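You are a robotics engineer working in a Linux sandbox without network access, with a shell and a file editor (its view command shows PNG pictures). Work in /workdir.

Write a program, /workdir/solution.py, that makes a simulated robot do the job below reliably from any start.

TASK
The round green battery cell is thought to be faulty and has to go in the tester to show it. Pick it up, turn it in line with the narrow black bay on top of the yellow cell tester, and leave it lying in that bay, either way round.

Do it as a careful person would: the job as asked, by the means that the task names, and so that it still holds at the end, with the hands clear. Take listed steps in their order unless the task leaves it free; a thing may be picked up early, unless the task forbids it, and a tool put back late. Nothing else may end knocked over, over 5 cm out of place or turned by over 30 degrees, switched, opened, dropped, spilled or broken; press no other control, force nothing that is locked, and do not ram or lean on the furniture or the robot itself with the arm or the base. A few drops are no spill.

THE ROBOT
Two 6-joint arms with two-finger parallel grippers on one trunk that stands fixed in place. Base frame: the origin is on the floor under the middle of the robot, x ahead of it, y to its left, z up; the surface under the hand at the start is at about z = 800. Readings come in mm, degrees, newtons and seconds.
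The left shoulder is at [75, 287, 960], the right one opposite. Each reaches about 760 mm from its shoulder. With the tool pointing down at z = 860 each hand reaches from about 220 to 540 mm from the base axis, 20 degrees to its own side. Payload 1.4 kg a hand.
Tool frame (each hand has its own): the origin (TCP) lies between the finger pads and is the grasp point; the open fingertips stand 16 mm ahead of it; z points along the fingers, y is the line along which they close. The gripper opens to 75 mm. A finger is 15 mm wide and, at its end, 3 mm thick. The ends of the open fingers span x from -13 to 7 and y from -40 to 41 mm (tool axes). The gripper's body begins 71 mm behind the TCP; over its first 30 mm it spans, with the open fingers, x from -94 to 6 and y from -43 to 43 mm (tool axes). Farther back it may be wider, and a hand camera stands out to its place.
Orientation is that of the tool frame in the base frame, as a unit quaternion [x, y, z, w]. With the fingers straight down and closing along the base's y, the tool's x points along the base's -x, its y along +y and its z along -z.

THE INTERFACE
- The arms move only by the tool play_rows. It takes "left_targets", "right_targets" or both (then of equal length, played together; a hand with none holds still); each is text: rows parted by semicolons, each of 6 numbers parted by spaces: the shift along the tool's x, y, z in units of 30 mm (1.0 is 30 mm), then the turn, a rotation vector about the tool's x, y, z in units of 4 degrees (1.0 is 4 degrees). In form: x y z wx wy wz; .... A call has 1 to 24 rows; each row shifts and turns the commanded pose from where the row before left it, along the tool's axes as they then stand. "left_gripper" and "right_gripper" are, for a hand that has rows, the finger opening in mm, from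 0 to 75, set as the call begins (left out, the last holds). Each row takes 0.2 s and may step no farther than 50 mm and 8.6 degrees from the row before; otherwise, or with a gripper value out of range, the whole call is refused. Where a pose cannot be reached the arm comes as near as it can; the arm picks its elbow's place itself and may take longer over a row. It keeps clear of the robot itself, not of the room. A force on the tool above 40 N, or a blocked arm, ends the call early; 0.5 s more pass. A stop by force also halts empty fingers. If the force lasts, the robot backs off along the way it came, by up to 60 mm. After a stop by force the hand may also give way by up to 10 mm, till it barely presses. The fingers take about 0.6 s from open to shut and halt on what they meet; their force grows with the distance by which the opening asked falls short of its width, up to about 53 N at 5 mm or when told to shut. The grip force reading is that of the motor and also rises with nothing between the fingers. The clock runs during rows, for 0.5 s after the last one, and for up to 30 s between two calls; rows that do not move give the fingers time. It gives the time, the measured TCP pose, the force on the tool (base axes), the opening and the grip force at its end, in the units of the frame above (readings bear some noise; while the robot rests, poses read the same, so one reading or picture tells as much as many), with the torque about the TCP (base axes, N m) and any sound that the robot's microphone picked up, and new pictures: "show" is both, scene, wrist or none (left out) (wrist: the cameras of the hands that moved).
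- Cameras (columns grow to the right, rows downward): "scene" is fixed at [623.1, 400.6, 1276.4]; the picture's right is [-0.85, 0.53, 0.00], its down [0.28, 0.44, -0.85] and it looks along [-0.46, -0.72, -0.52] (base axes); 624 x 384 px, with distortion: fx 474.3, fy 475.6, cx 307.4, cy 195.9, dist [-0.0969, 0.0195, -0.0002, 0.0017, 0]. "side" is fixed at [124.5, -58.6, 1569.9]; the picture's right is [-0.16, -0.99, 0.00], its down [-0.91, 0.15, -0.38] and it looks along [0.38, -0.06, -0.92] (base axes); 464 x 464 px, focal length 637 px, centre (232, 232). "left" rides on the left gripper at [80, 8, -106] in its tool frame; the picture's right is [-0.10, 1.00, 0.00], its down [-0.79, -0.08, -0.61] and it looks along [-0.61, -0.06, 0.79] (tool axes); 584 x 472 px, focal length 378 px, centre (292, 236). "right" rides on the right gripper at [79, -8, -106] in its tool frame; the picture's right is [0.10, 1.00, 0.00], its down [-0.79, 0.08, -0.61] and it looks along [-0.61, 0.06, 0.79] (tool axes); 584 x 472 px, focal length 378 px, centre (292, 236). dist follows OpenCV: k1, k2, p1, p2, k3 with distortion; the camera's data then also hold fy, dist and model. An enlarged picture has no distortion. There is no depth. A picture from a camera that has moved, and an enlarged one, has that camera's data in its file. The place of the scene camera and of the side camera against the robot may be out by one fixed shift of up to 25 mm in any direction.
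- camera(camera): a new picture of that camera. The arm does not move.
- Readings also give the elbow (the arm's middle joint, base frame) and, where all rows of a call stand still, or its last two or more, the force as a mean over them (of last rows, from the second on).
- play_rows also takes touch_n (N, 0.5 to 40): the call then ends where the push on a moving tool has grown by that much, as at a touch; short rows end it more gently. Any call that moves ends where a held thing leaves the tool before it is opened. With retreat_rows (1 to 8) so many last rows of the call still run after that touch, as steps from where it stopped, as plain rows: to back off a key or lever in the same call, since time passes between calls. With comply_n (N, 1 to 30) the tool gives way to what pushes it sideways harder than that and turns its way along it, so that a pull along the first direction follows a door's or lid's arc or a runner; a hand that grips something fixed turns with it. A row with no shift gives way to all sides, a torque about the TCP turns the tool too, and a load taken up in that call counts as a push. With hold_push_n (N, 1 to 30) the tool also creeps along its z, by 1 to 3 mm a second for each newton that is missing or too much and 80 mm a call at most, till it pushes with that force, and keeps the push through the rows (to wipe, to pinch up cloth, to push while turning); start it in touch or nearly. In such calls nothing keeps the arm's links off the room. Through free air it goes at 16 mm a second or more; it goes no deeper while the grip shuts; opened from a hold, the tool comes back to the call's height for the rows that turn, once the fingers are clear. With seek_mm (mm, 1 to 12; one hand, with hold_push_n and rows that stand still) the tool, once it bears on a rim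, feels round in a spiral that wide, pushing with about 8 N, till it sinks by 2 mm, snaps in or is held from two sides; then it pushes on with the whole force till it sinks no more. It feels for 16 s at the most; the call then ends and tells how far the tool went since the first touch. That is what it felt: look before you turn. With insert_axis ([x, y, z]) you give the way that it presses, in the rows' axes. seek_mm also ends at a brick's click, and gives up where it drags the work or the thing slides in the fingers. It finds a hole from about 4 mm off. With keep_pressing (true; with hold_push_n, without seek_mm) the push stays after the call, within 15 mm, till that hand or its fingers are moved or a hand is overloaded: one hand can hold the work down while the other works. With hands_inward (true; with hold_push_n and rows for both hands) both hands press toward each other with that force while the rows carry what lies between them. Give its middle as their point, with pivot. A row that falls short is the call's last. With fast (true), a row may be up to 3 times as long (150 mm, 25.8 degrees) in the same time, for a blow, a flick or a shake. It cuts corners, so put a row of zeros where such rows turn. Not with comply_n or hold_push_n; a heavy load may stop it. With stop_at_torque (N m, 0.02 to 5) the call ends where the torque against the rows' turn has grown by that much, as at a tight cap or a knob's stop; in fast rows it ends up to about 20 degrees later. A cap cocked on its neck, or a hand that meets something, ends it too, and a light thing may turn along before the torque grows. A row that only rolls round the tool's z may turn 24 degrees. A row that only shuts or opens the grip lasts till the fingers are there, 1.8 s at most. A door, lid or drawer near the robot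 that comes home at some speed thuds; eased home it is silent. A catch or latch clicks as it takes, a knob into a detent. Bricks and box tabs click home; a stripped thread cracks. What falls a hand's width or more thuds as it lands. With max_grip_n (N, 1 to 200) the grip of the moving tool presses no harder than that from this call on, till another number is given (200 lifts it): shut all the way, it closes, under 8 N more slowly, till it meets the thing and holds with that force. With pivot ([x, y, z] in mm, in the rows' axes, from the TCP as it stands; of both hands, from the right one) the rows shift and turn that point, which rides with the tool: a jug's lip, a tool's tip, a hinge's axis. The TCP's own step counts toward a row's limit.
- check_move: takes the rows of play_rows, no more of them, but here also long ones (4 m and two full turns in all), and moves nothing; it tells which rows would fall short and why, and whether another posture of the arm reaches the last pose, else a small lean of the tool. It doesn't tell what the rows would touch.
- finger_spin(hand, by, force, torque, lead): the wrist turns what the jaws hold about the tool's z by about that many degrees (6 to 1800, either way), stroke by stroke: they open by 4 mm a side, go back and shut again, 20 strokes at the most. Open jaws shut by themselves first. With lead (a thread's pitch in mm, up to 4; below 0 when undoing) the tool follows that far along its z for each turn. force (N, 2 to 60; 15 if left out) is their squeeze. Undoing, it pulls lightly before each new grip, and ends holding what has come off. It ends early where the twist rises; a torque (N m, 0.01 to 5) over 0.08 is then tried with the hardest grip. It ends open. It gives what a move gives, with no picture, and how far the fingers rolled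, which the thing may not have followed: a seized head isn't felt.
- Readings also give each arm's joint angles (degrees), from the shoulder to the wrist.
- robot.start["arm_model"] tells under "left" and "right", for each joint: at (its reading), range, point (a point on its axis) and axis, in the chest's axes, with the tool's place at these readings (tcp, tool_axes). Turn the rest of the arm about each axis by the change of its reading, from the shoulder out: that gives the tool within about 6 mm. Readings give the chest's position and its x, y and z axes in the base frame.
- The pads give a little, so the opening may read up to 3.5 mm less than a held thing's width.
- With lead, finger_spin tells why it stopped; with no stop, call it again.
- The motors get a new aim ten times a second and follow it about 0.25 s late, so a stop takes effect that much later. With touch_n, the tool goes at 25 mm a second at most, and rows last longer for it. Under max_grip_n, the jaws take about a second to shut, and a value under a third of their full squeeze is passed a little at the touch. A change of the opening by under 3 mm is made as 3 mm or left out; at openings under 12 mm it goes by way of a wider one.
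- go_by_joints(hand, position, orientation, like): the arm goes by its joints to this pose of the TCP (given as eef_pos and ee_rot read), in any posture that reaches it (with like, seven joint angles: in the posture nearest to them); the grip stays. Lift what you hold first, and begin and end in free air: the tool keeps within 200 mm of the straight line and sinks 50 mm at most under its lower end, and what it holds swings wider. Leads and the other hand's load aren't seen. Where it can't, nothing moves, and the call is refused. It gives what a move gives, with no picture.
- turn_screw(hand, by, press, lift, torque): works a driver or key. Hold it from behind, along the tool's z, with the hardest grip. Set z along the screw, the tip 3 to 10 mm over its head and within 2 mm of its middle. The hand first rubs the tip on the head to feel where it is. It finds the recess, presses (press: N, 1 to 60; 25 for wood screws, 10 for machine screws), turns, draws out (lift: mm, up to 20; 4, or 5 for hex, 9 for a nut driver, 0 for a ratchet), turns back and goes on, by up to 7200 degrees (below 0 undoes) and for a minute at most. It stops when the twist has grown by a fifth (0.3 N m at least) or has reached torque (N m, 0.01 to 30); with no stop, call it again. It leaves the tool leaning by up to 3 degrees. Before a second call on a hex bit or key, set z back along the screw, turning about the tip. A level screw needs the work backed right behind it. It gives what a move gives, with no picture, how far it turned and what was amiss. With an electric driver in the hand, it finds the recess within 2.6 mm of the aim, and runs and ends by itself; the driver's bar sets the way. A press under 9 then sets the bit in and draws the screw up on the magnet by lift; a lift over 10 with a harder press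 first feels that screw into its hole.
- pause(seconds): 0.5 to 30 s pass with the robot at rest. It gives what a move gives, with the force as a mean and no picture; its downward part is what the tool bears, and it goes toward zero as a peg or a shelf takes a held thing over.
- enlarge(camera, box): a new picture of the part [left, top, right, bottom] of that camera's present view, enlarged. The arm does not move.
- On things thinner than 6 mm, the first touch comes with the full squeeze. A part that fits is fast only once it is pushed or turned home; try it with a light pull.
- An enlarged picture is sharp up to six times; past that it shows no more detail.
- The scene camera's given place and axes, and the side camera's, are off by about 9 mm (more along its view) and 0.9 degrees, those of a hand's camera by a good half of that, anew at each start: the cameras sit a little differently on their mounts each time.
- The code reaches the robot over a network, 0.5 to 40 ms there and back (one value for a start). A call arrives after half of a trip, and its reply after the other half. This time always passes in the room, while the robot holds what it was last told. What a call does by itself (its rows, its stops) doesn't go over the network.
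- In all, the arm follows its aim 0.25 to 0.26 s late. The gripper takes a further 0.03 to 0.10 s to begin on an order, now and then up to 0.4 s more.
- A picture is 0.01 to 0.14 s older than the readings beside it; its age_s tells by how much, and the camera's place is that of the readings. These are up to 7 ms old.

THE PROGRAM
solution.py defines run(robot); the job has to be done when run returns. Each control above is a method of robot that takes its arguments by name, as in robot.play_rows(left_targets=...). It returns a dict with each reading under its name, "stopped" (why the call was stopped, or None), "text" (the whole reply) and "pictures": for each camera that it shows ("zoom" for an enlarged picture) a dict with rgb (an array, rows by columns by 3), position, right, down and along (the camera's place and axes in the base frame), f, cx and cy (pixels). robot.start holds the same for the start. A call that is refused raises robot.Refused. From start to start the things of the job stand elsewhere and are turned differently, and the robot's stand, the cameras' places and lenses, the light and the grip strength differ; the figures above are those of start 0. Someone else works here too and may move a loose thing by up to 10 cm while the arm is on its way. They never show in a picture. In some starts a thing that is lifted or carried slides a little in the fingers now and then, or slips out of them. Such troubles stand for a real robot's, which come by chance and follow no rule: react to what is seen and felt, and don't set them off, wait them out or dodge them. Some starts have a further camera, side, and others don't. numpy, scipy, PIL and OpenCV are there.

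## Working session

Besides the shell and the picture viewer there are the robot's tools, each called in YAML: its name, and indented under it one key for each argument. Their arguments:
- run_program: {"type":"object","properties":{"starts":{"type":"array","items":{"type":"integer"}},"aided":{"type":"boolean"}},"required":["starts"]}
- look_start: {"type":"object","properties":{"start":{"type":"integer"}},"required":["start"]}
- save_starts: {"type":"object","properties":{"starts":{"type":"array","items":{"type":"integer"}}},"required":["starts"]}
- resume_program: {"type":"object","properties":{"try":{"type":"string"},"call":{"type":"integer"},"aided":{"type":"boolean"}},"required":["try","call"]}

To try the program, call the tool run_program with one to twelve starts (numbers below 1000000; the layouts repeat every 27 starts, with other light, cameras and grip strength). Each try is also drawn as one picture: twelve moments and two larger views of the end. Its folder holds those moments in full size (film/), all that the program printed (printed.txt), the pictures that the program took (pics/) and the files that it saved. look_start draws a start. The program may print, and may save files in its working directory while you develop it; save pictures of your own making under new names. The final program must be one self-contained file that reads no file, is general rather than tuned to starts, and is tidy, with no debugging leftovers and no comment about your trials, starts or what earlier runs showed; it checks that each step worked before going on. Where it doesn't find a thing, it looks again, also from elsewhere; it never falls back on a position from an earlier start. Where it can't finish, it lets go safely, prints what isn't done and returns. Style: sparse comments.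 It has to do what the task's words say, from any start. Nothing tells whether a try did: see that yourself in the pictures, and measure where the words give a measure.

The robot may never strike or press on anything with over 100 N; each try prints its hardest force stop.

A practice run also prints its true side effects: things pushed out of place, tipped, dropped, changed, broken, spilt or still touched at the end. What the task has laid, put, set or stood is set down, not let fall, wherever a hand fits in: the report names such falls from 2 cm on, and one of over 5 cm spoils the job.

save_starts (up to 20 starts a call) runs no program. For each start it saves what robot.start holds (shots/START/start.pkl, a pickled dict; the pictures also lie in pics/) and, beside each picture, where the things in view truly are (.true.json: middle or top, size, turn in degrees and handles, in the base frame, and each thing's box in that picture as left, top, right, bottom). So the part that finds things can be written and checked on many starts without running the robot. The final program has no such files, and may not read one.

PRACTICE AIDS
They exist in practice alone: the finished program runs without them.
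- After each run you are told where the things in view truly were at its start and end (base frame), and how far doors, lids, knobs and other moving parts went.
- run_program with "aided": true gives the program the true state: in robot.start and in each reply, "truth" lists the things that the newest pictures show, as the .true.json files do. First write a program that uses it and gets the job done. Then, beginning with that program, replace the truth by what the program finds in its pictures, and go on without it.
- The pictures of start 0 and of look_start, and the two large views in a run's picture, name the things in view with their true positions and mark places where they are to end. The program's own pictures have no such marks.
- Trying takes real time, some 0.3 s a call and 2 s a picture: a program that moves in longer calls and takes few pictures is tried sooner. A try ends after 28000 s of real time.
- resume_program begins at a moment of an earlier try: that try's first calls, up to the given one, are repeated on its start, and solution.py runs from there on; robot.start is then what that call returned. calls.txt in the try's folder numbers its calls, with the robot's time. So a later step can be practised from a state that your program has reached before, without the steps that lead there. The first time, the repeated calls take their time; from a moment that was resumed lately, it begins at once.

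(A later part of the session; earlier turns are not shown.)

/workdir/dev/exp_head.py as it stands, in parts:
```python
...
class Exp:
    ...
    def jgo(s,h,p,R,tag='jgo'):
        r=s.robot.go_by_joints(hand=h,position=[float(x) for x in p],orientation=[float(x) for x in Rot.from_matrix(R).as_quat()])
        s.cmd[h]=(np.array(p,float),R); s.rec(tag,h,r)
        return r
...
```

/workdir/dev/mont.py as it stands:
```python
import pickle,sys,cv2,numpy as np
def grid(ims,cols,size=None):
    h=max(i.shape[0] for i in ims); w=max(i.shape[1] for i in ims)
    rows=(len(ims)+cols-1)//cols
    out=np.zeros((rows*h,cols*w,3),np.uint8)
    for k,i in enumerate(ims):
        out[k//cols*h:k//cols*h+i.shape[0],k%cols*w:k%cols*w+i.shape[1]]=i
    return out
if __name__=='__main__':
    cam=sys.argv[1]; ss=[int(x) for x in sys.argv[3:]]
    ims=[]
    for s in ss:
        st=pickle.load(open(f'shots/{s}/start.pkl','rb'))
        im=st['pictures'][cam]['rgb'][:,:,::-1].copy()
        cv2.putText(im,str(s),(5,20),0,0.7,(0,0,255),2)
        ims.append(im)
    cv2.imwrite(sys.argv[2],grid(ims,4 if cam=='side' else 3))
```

View /workdir/dev/m1.png

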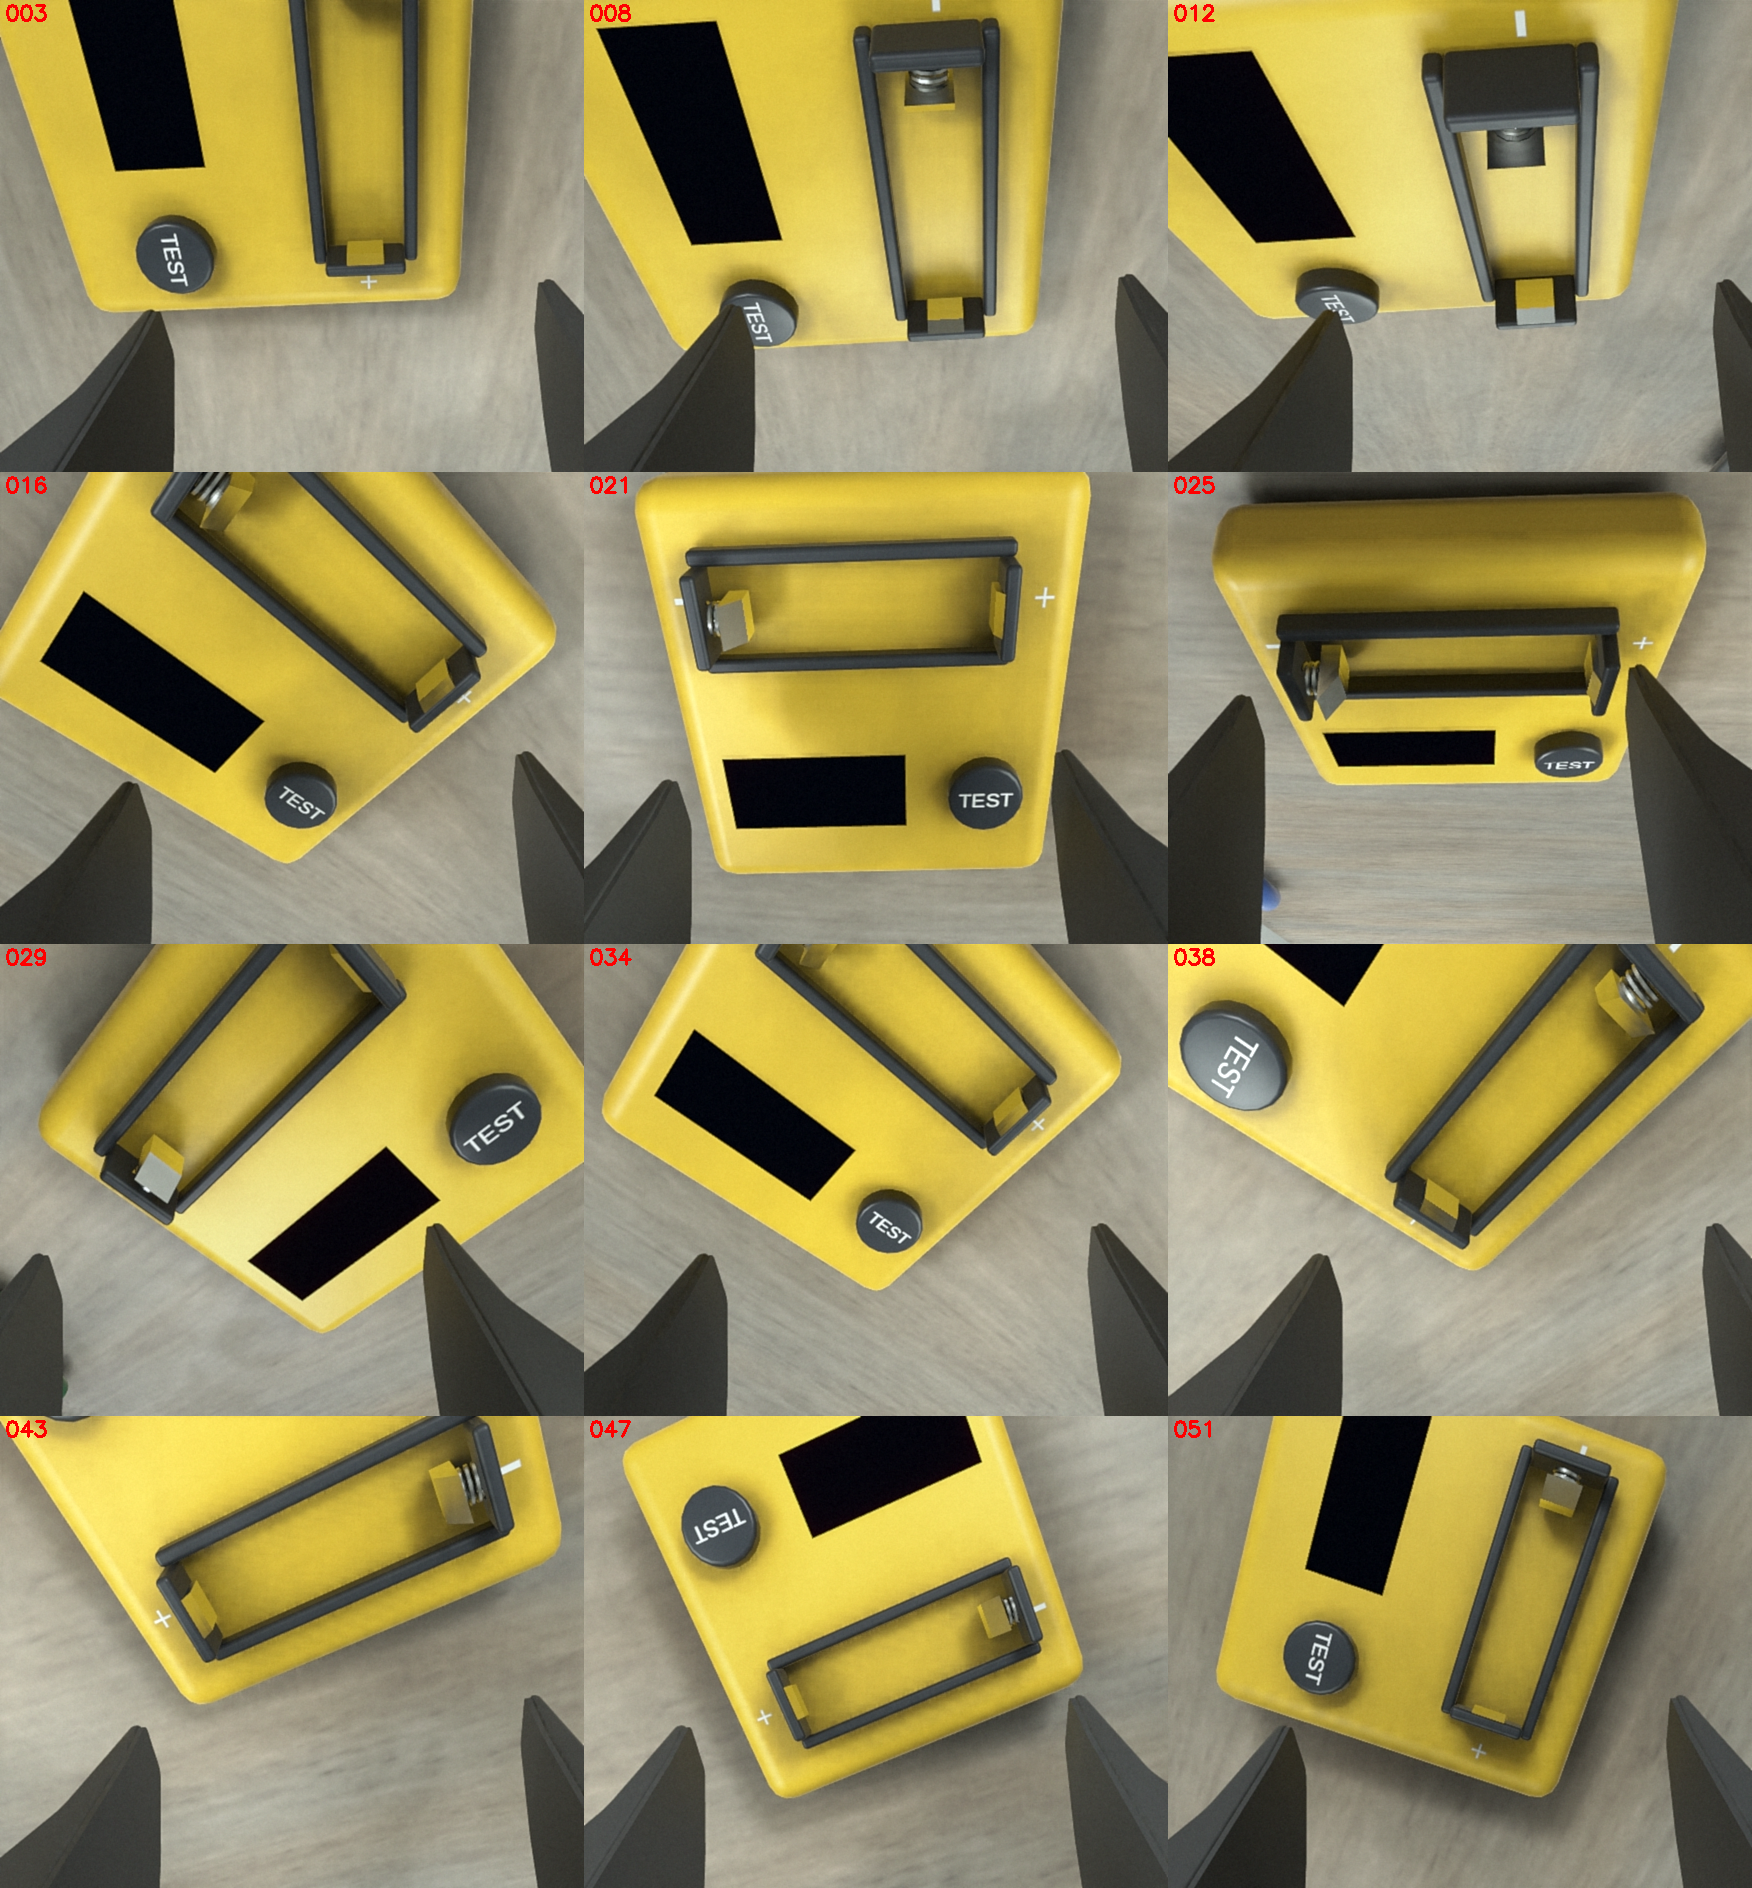

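View /workdir/dev/m2.png

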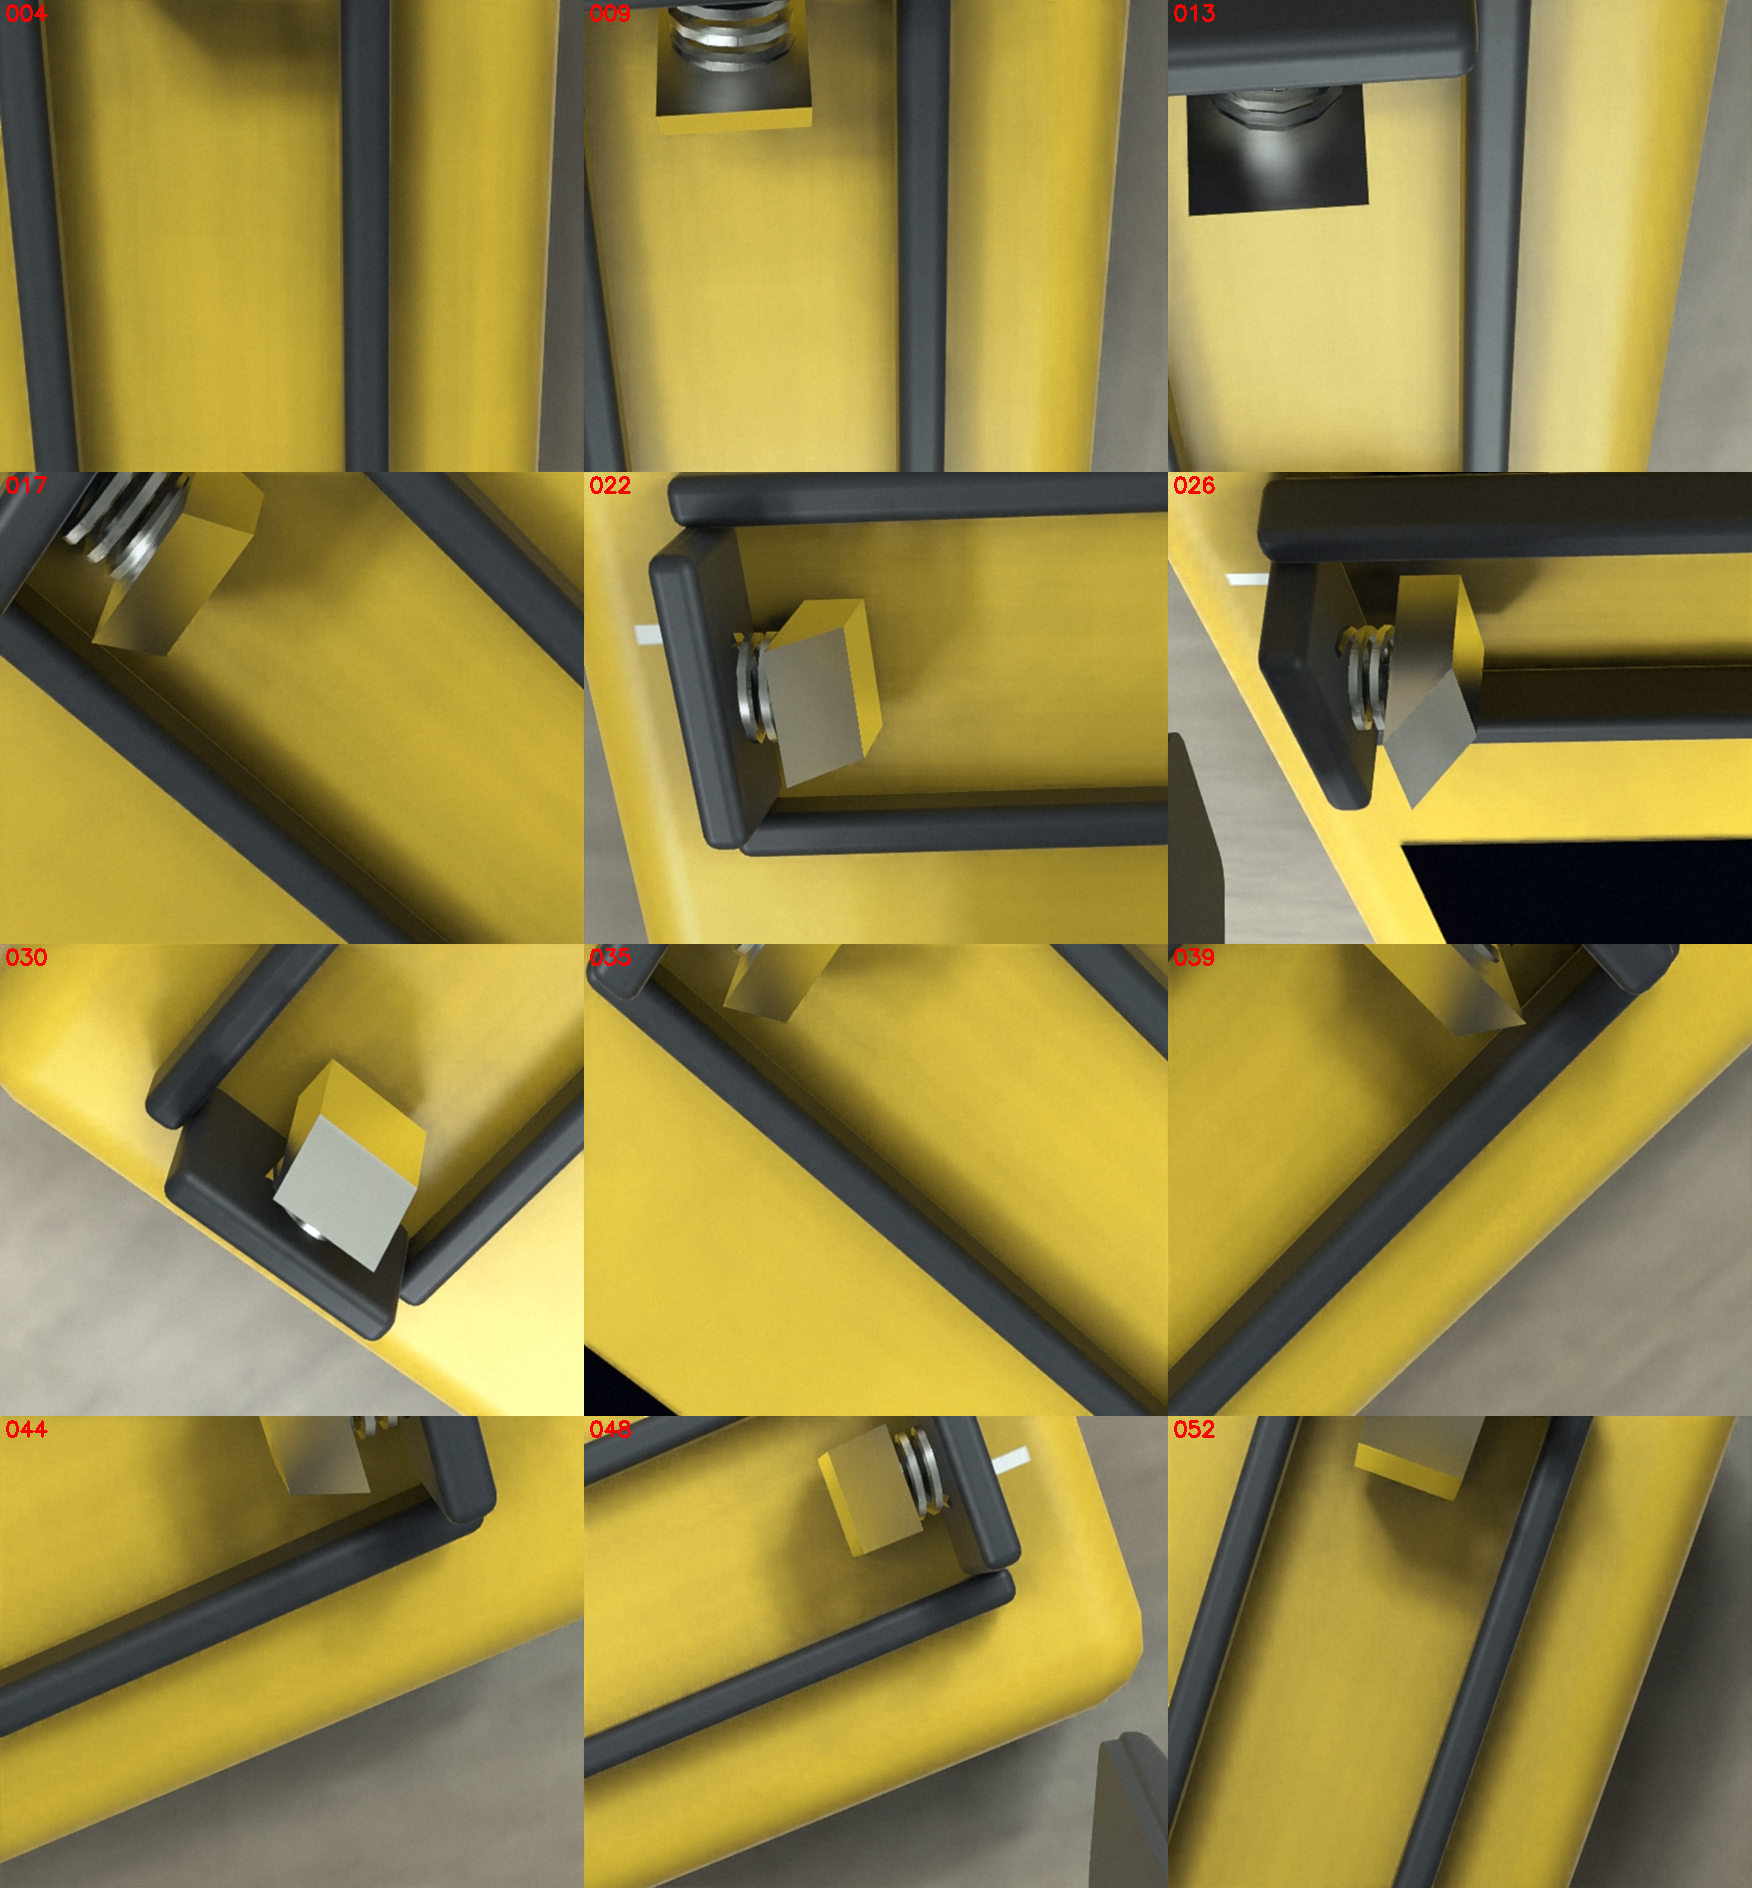

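```bash
cd /workdir; cat > dev/vis0.py <<'E'
import numpy as np, cv2, json, glob
from scipy.spatial.transform import Rotation as Rot
from scipy.ndimage import map_coordinates, gaussian_filter1d
class Cam:
    def __init__(s,d):
        s.rgb=d['rgb']; s.pos=np.array(d['position'],float)
        s.A=Rot.from_matrix(np.array([d['right'],d['down'],d['along']]).T).as_matrix()
        s.f=d['f']; s.c=np.array([d['cx'],d['cy']])
    def proj(s,P):
        q=(P-s.pos)@s.A
        return q[...,:2]/q[...,2:]*s.f+s.c
    def ray(s,uv):
        uv=np.asarray(uv,float)
        v=np.concatenate([(uv-s.c)/s.f,np.ones(uv.shape[:-1]+(1,))],-1)@s.A.T
        return v/np.linalg.norm(v,axis=-1,keepdims=True)
def load(f):
    d=json.load(open(f.replace('.png','.json'))); d['rgb']=cv2.imread(f)[:,:,::-1].copy(); return Cam(d)
E
cat > dev/ba0.py <<'E'
import sys; sys.path.insert(0,'/workdir/dev')
from vis0 import *
from scipy.optimize import least_squares
import pickle
D='/workdir/runs/006_start3/pics/'
names=['003','008','012','016','021','025','029','034','038','043','047','051']
# display corners: a=(x0,y0) b=(x0,y1) c=(x1,y1) d=(x1,y0); montage coords
obs={
'003':dict(c=(204,167),d=(115,171),plus=(368,282),btn=(174,259)),
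'008':dict(a=(596,29),b=(717,21),c=(782,239),d=(692,245),w1=(905,105),w2=(955,102)),
'012':dict(b=(1253,51),c=(1355,236),d=(1256,242),w1=(1487,169),w2=(1545,166)),
'016':dict(a=(40,660),b=(84,591),c=(264,721),d=(215,772),plus=(466,697),btn=(301,801)),
'021':dict(a=(737,828),b=(722,760),c=(906,755),d=(906,825),plus=(1045,597),btn=(986,800),w1=(727,651),w2=(721,604)),
'025':dict(a=(1338,767),b=(1322,733),c=(1495,730),d=(1495,764),plus=(1643,643),btn=(1569,765),w1=(1327,720),w2=(1317,697)),
'029':dict(a=(302,1301),b=(248,1261),c=(386,1147),d=(440,1200),btn=(494,1127),w1=(168,1201),w2=(135,1177)),
'034':dict(a=(654,1095),b=(694,1030),c=(855,1151),d=(810,1201),plus=(1038,1124),btn=(890,1228)),
'038':dict(c=(1344,1007),btn=(1235,1066)),
'043':dict(plus=(163,1619)),
'047':dict(b=(982,1462),c=(813,1538),d=(779,1455),plus=(764,1717),btn=(719,1527)),
'051':dict(c=(1383,1595),d=(1305,1569),plus=(1479,1752),btn=(1320,1657)),
}
cams={n:load(D+n+'_zoom.png') for n in names}
T=np.array([357,60,822.])
def pts(m):
    x0,x1,y0,y1,px,wx,wz,ww=m
    return dict(a=[x0,y0,0],b=[x0,y1,0],c=[x1,y1,0],d=[x1,y0,0],plus=[px,24,0],btn=[27,-20,5],w1=[wx,24-ww,wz],w2=[wx,24+ww,wz])
def res(v):
    P=pts(v[:8]); r=[]
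    for i,n in enumerate(names):
        w=v[8+6*i:14+6*i]; R=Rot.from_rotvec(w[:3]).as_matrix()
        for k,uv in obs[n].items():
            r+=list(cams[n].proj(R@P[k]+T+w[3:])-(np.array(uv)-[584*(i%3),472*(i//3)]))
        r+=list(w[:3]*5)+list(w[3:]/50)
    return np.array(r)
v=np.r_[-30,10,-29,-11,37,-26,14,4,np.zeros(72)]
s=least_squares(res,v)
print(s.x[:8].round(2),np.std(s.fun))
for i,n in enumerate(names): w=s.x[8+6*i:14+6*i]; print(n,np.degrees(w[:3]).round(2),w[3:].round(1))
pickle.dump(s.x[8:].reshape(-1,6),open('/workdir/dev/ba0.pkl','wb'))
E
python3 dev/ba0.py; ls runs/006_start3/pics | tr '\n' ' '
```

```text
[-35.31   8.11 -30.25 -10.51  36.75 -25.81  13.83   4.12] 0.3578564378262744
003 [ 0.41 -2.2  -2.94] [-14.3  -6.8   8.3]
008 [-0.34 -1.64 -2.5 ] [-14.8  -8.2   6.8]
012 [ 0.94 -1.33 -2.29] [-14.3  -9.3   2.7]
016 [ 0.79 -0.76 -2.91] [-9.7  3.3  8.6]
021 [-0.29 -0.62 -3.43] [-1.2  3.9 10.9]
025 [-0.7 -2.8 -2.2] [0.3 8.8 5.1]
029 [-0.82 -0.98 -3.06] [ 8.3 -0.6  9.5]
034 [ 0.14 -1.7  -2.38] [-8.7  3.5  8.5]
038 [ 0.45 -0.26 -2.65] [-10.8 -14.9   9.5]
043 [-0.06  0.1  -0.58] [  1.5 -16.3  -2.8]
047 [ 0.41 -0.37 -3.01] [ -2.7 -12.7  15.1]
051 [-1.44 -1.92 -3.32] [-12.   -8.2  14. ]
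000_left.json 000_left.png 000_right.json 000_right.png 000_scene.json 000_scene.png 000_side.json 000_side.png 002_left.json 002_left.png 003_zoom.json 003_zoom.png 004_zoom.json 004_zoom.png 005_zoom.json 005_zoom.png 006_left.json 006_left.png 008_zoom.json 008_zoom.png 009_zoom.json 009_zoom.png 010_zoom.json 010_zoom.png 011_left.json 011_left.png 012_zoom.json 012_zoom.png 013_zoom.json 013_zoom.png 014_zoom.json 014_zoom.png 015_left.json 015_left.png 016_zoom.json 016_zoom.png 017_zoom.json 017_zoom.png 018_zoom.json 018_zoom.png 019_left.json 019_left.png 021_zoom.json 021_zoom.png 022_zoom.json 022_zoom.png 023_zoom.json 023_zoom.png 024_left.json 024_left.png 025_zoom.json 025_zoom.png 026_zoom.json 026_zoom.png 027_zoom.json 027_zoom.png 028_left.json 028_left.png 029_zoom.json 029_zoom.png 030_zoom.json 030_zoom.png 031_zoom.json 031_zoom.png 032_left.json 032_left.png 034_zoom.json 034_zoom.png 035_zoom.json 035_zoom.png 036_zoom.json 036_zoom.png 037_left.json 037_left.png 038_zoom.json 038_zoom.png 039_zoom.json 039_zoom.png 040_zoom.json 040_zoom.png 041_left.json 041_left.png 043_zoom.json 043_zoom.png 044_zoom.json 044_zoom.png 045_zoom.json 045_zoom.png 046_left.json 046_left.png 047_zoom.json 047_zoom.png 048_zoom.json 048_zoom.png 049_zoom.json 049_zoom.png 050_left.json 050_left.png 051_zoom.json 051_zoom.png 052_zoom.json 052_zoom.png 053_zoom.json 053_zoom.png 
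```

```bash
cd /workdir; cat > dev/ba1.py <<'E'
import sys; sys.path.insert(0,'/workdir/dev')
from vis0 import *
from scipy.optimize import least_squares
import pickle
from mont import grid
D='/workdir/runs/006_start3/pics/'
names=['003','008','012','016','021','025','029','034','038','043','047','051']
cams=[load(D+n+'_zoom.png') for n in names]
W=pickle.load(open('/workdir/dev/ba0.pkl','rb')); T=np.array([357,60,822.])
P0=dict(dx0=-35.5,dx1=8,dy0=-30,dy1=-10.3,dz=0.1,rx0=-35,rx1=29,ri=9,ro=11.5,rh=5,rr=.8,wn1=-32,wf0=26,wh=12,ww=9,br=6,by=24,hx=45,hy=47.5)
keys=[k for k in P0 if k not in('hx','hy')]
def boxes(p):
    g=type('o',(),p)
    return [((g.dx0,g.dy0,g.dz-1e-3),(g.dx1,g.dy1,g.dz),0,1),
     ((g.rx0,g.by+g.ri,0),(g.rx1,g.by+g.ro,g.rh),g.rr,1),((g.rx0,g.by-g.ro,0),(g.rx1,g.by-g.ri,g.rh),g.rr,1),
     ((g.rx0,g.by-g.ww,0),(g.wn1,g.by+g.ww,g.wh),g.rr,1),((g.wf0,g.by-g.ww,0),(g.rx1,g.by+g.ww,g.wh),g.rr,1),
     ((-g.hx,-g.hy,-22),(g.hx,g.hy,0),g.br,-1)]
def edge(box,ax,s1,s2,eye,t):
    lo,hi,r,_=box; lo=np.array(lo)+r; hi=np.array(hi)-r
    i,j=[(1,2),(0,2),(0,1)][ax]
    a=np.zeros(3); a[i]=(lo,hi)[s1>0][i]; a[j]=(lo,hi)[s2>0][j]
    v=(eye-a)[[i,j]]; L=np.hypot(*v); u=v/L; c=r/L
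    best=None
    for sg in(1,-1):
        n=c*u+sg*np.sqrt(1-c*c)*np.array([-u[1],u[0]])
        m=min(n[0]*s1,n[1]*s2)
        if best is None or m>best[0]: best=(m,n)
    N=np.zeros(3); N[[i,j]]=best[1]
    P=np.tile(a+r*N,(len(t),1)); P[:,ax]=lo[ax]+t*(hi[ax]-lo[ax])
    return best[0],P,N
def hull(box,cam,R,t):
    lo,hi,r,_=box
    C=np.array([[x,y,z] for x in(lo[0],hi[0]) for y in(lo[1],hi[1]) for z in(lo[2],hi[2])])
    return cv2.convexHull(cam.proj(C@R.T+t).astype(np.float32))
def measure(cam,R,t,p,rad):
    B=boxes(p); eye=R.T@(cam.pos-t); out=[]
    im=cam.rgb.astype(float); Y=(im[...,0]+im[...,1])/2-im[...,2]
    H=[hull(b,cam,R,t) for b in B[:5]]+[hull(((-32,19,0),(-21,29,14),0,0),cam,R,t),hull(((24,19,0),(27,29,12),0,0),cam,R,t),hull(((19,-28,0),(35,-12,5),0,0),cam,R,t)]
    for bi,b in enumerate(B):
        for ax in range(3):
            for s1 in(-1,1):
                for s2 in(-1,1):
                    L=b[1][ax]-b[0][ax]-2*b[2]
                    if L<4 or (bi>0 and ax<2 and s2<0): continue
                    tt=np.linspace(.06,.94,int(L/1.5))
                    m,P,N=edge(b,ax,s1,s2,eye,tt)
                    if m<0: continue
                    uv=cam.proj(P@R.T+t); d=uv[-1]-uv[0]; d/=np.linalg.norm(d); n=np.array([-d[1],d[0]])
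                    if (cam.proj((P[0]+N*.1)@R.T+t)-uv[0])@n<0: n=-n
                    for k in range(len(tt)):
                        if not(rad+3<uv[k,0]<581-rad and rad+3<uv[k,1]<469-rad): continue
                        if any(cv2.pointPolygonTest(h,tuple(uv[k]),True)>-3 for j,h in enumerate(H) if j!=bi): continue
                        s=np.arange(-rad-3,rad+3.01,.25); xy=uv[k]+s[:,None]*n-.5
                        pr=map_coordinates(Y,xy.T[::-1],order=1)*b[3]
                        g=gaussian_filter1d(pr,3,order=1)[12:-12]; a=g.argmax()
                        if g[a]<3 or a in(0,len(g)-1): continue
                        o=s[12+a]+.125*(g[a-1]-g[a+1])/(g[a-1]-2*g[a]+g[a+1])
                        out.append((bi,ax,s1,s2,tt[k],uv[k]+o*n,n))
    groups={}
    for o in out: groups.setdefault(o[:4],[]).append(o[4:])
    return [(k,np.array([x[0] for x in v]),np.array([x[1] for x in v]),v[0][2]) for k,v in groups.items()]
def poses(v): return [(Rot.from_rotvec(w[:3]).as_matrix(),T+w[3:]) for w in v[len(keys):].reshape(-1,6)]
def par(v): return {**P0,**dict(zip(keys,v))}
v=np.r_[[P0[k] for k in keys],W.ravel()]
for rad in(12,8,4,2.5):
    M=[measure(c,R,t,par(v),rad) for c,(R,t) in zip(cams,poses(v))]
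    def res(x):
        B=boxes(par(x)); r=[]
        for c,(R,t),m in zip(cams,poses(x),M):
            eye=R.T@(c.pos-t)
            for (bi,ax,s1,s2),tt,uv,n in m:
                r.append((c.proj(edge(B[bi],ax,s1,s2,eye,tt)[1]@R.T+t)-uv)@n)
        return np.concatenate(r+[(x-v)*.05])
    s=least_squares(res,v,loss='cauchy',f_scale=rad/6,x_scale='jac',max_nfev=12); v=s.x
    print(rad,np.median(np.abs(s.fun)),{k:round(float(x),2) for k,x in par(v).items()})
pickle.dump((par(v),poses(v)),open('/workdir/dev/ba1.pkl','wb'))
ims=[]
for c,(R,t),m in zip(cams,poses(v),M):
    im=c.rgb[:,:,::-1].copy(); B=boxes(par(v)); eye=R.T@(c.pos-t)
    for (bi,ax,s1,s2),tt,uv,n in m:
        q=c.proj(edge(B[bi],ax,s1,s2,eye,tt)[1]@R.T+t)
        for a,b in zip(q,uv): cv2.circle(im,tuple(a.astype(int)),1,(0,255,0) if abs((a-b)@n)<.6 else (0,0,255),-1)
    ims.append(im)
cv2.imwrite('/workdir/dev/m1.png',grid(ims,3))
E
time python3 dev/ba1.py
```

```text
12 0.3499974132634725 {'dx0': -35.4, 'dx1': 7.94, 'dy0': -29.92, 'dy1': -10.34, 'dz': 0.14, 'rx0': -33.34, 'rx1': 29.6, 'ri': 8.94, 'ro': 11.86, 'rh': 4.98, 'rr': 0.66, 'wn1': -30.97, 'wf0': 27.71, 'wh': 11.92, 'ww': 8.72, 'br': 6.61, 'by': 23.89, 'hx': 45.0, 'hy': 47.5}
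8 0.12793457481161813 {'dx0': -35.76, 'dx1': 7.75, 'dy0': -29.76, 'dy1': -10.26, 'dz': -0.13, 'rx0': -34.0, 'rx1': 29.93, 'ri': 8.96, 'ro': 11.96, 'rh': 4.63, 'rr': 1.05, 'wn1': -30.54, 'wf0': 26.72, 'wh': 11.3, 'ww': 8.8, 'br': 7.23, 'by': 23.92, 'hx': 45.0, 'hy': 47.5}
4 0.08707738642440445 {'dx0': -35.84, 'dx1': 7.78, 'dy0': -29.74, 'dy1': -10.13, 'dz': -0.06, 'rx0': -34.03, 'rx1': 29.99, 'ri': 9.05, 'ro': 11.98, 'rh': 4.42, 'rr': 0.99, 'wn1': -30.83, 'wf0': 27.45, 'wh': 11.35, 'ww': 8.93, 'br': 6.82, 'by': 24.11, 'hx': 45.0, 'hy': 47.5}
2.5 0.07790090078317849 {'dx0': -35.86, 'dx1': 7.79, 'dy0': -29.79, 'dy1': -10.17, 'dz': 0.03, 'rx0': -34.06, 'rx1': 30.04, 'ri': 9.05, 'ro': 11.99, 'rh': 4.53, 'rr': 1.01, 'wn1': -30.82, 'wf0': 27.62, 'wh': 11.48, 'ww': 8.95, 'br': 6.57, 'by': 24.1, 'hx': 45.0, 'hy': 47.5}
real	0m15.189s
user	0m18.254s
sys	0m0.152s
```

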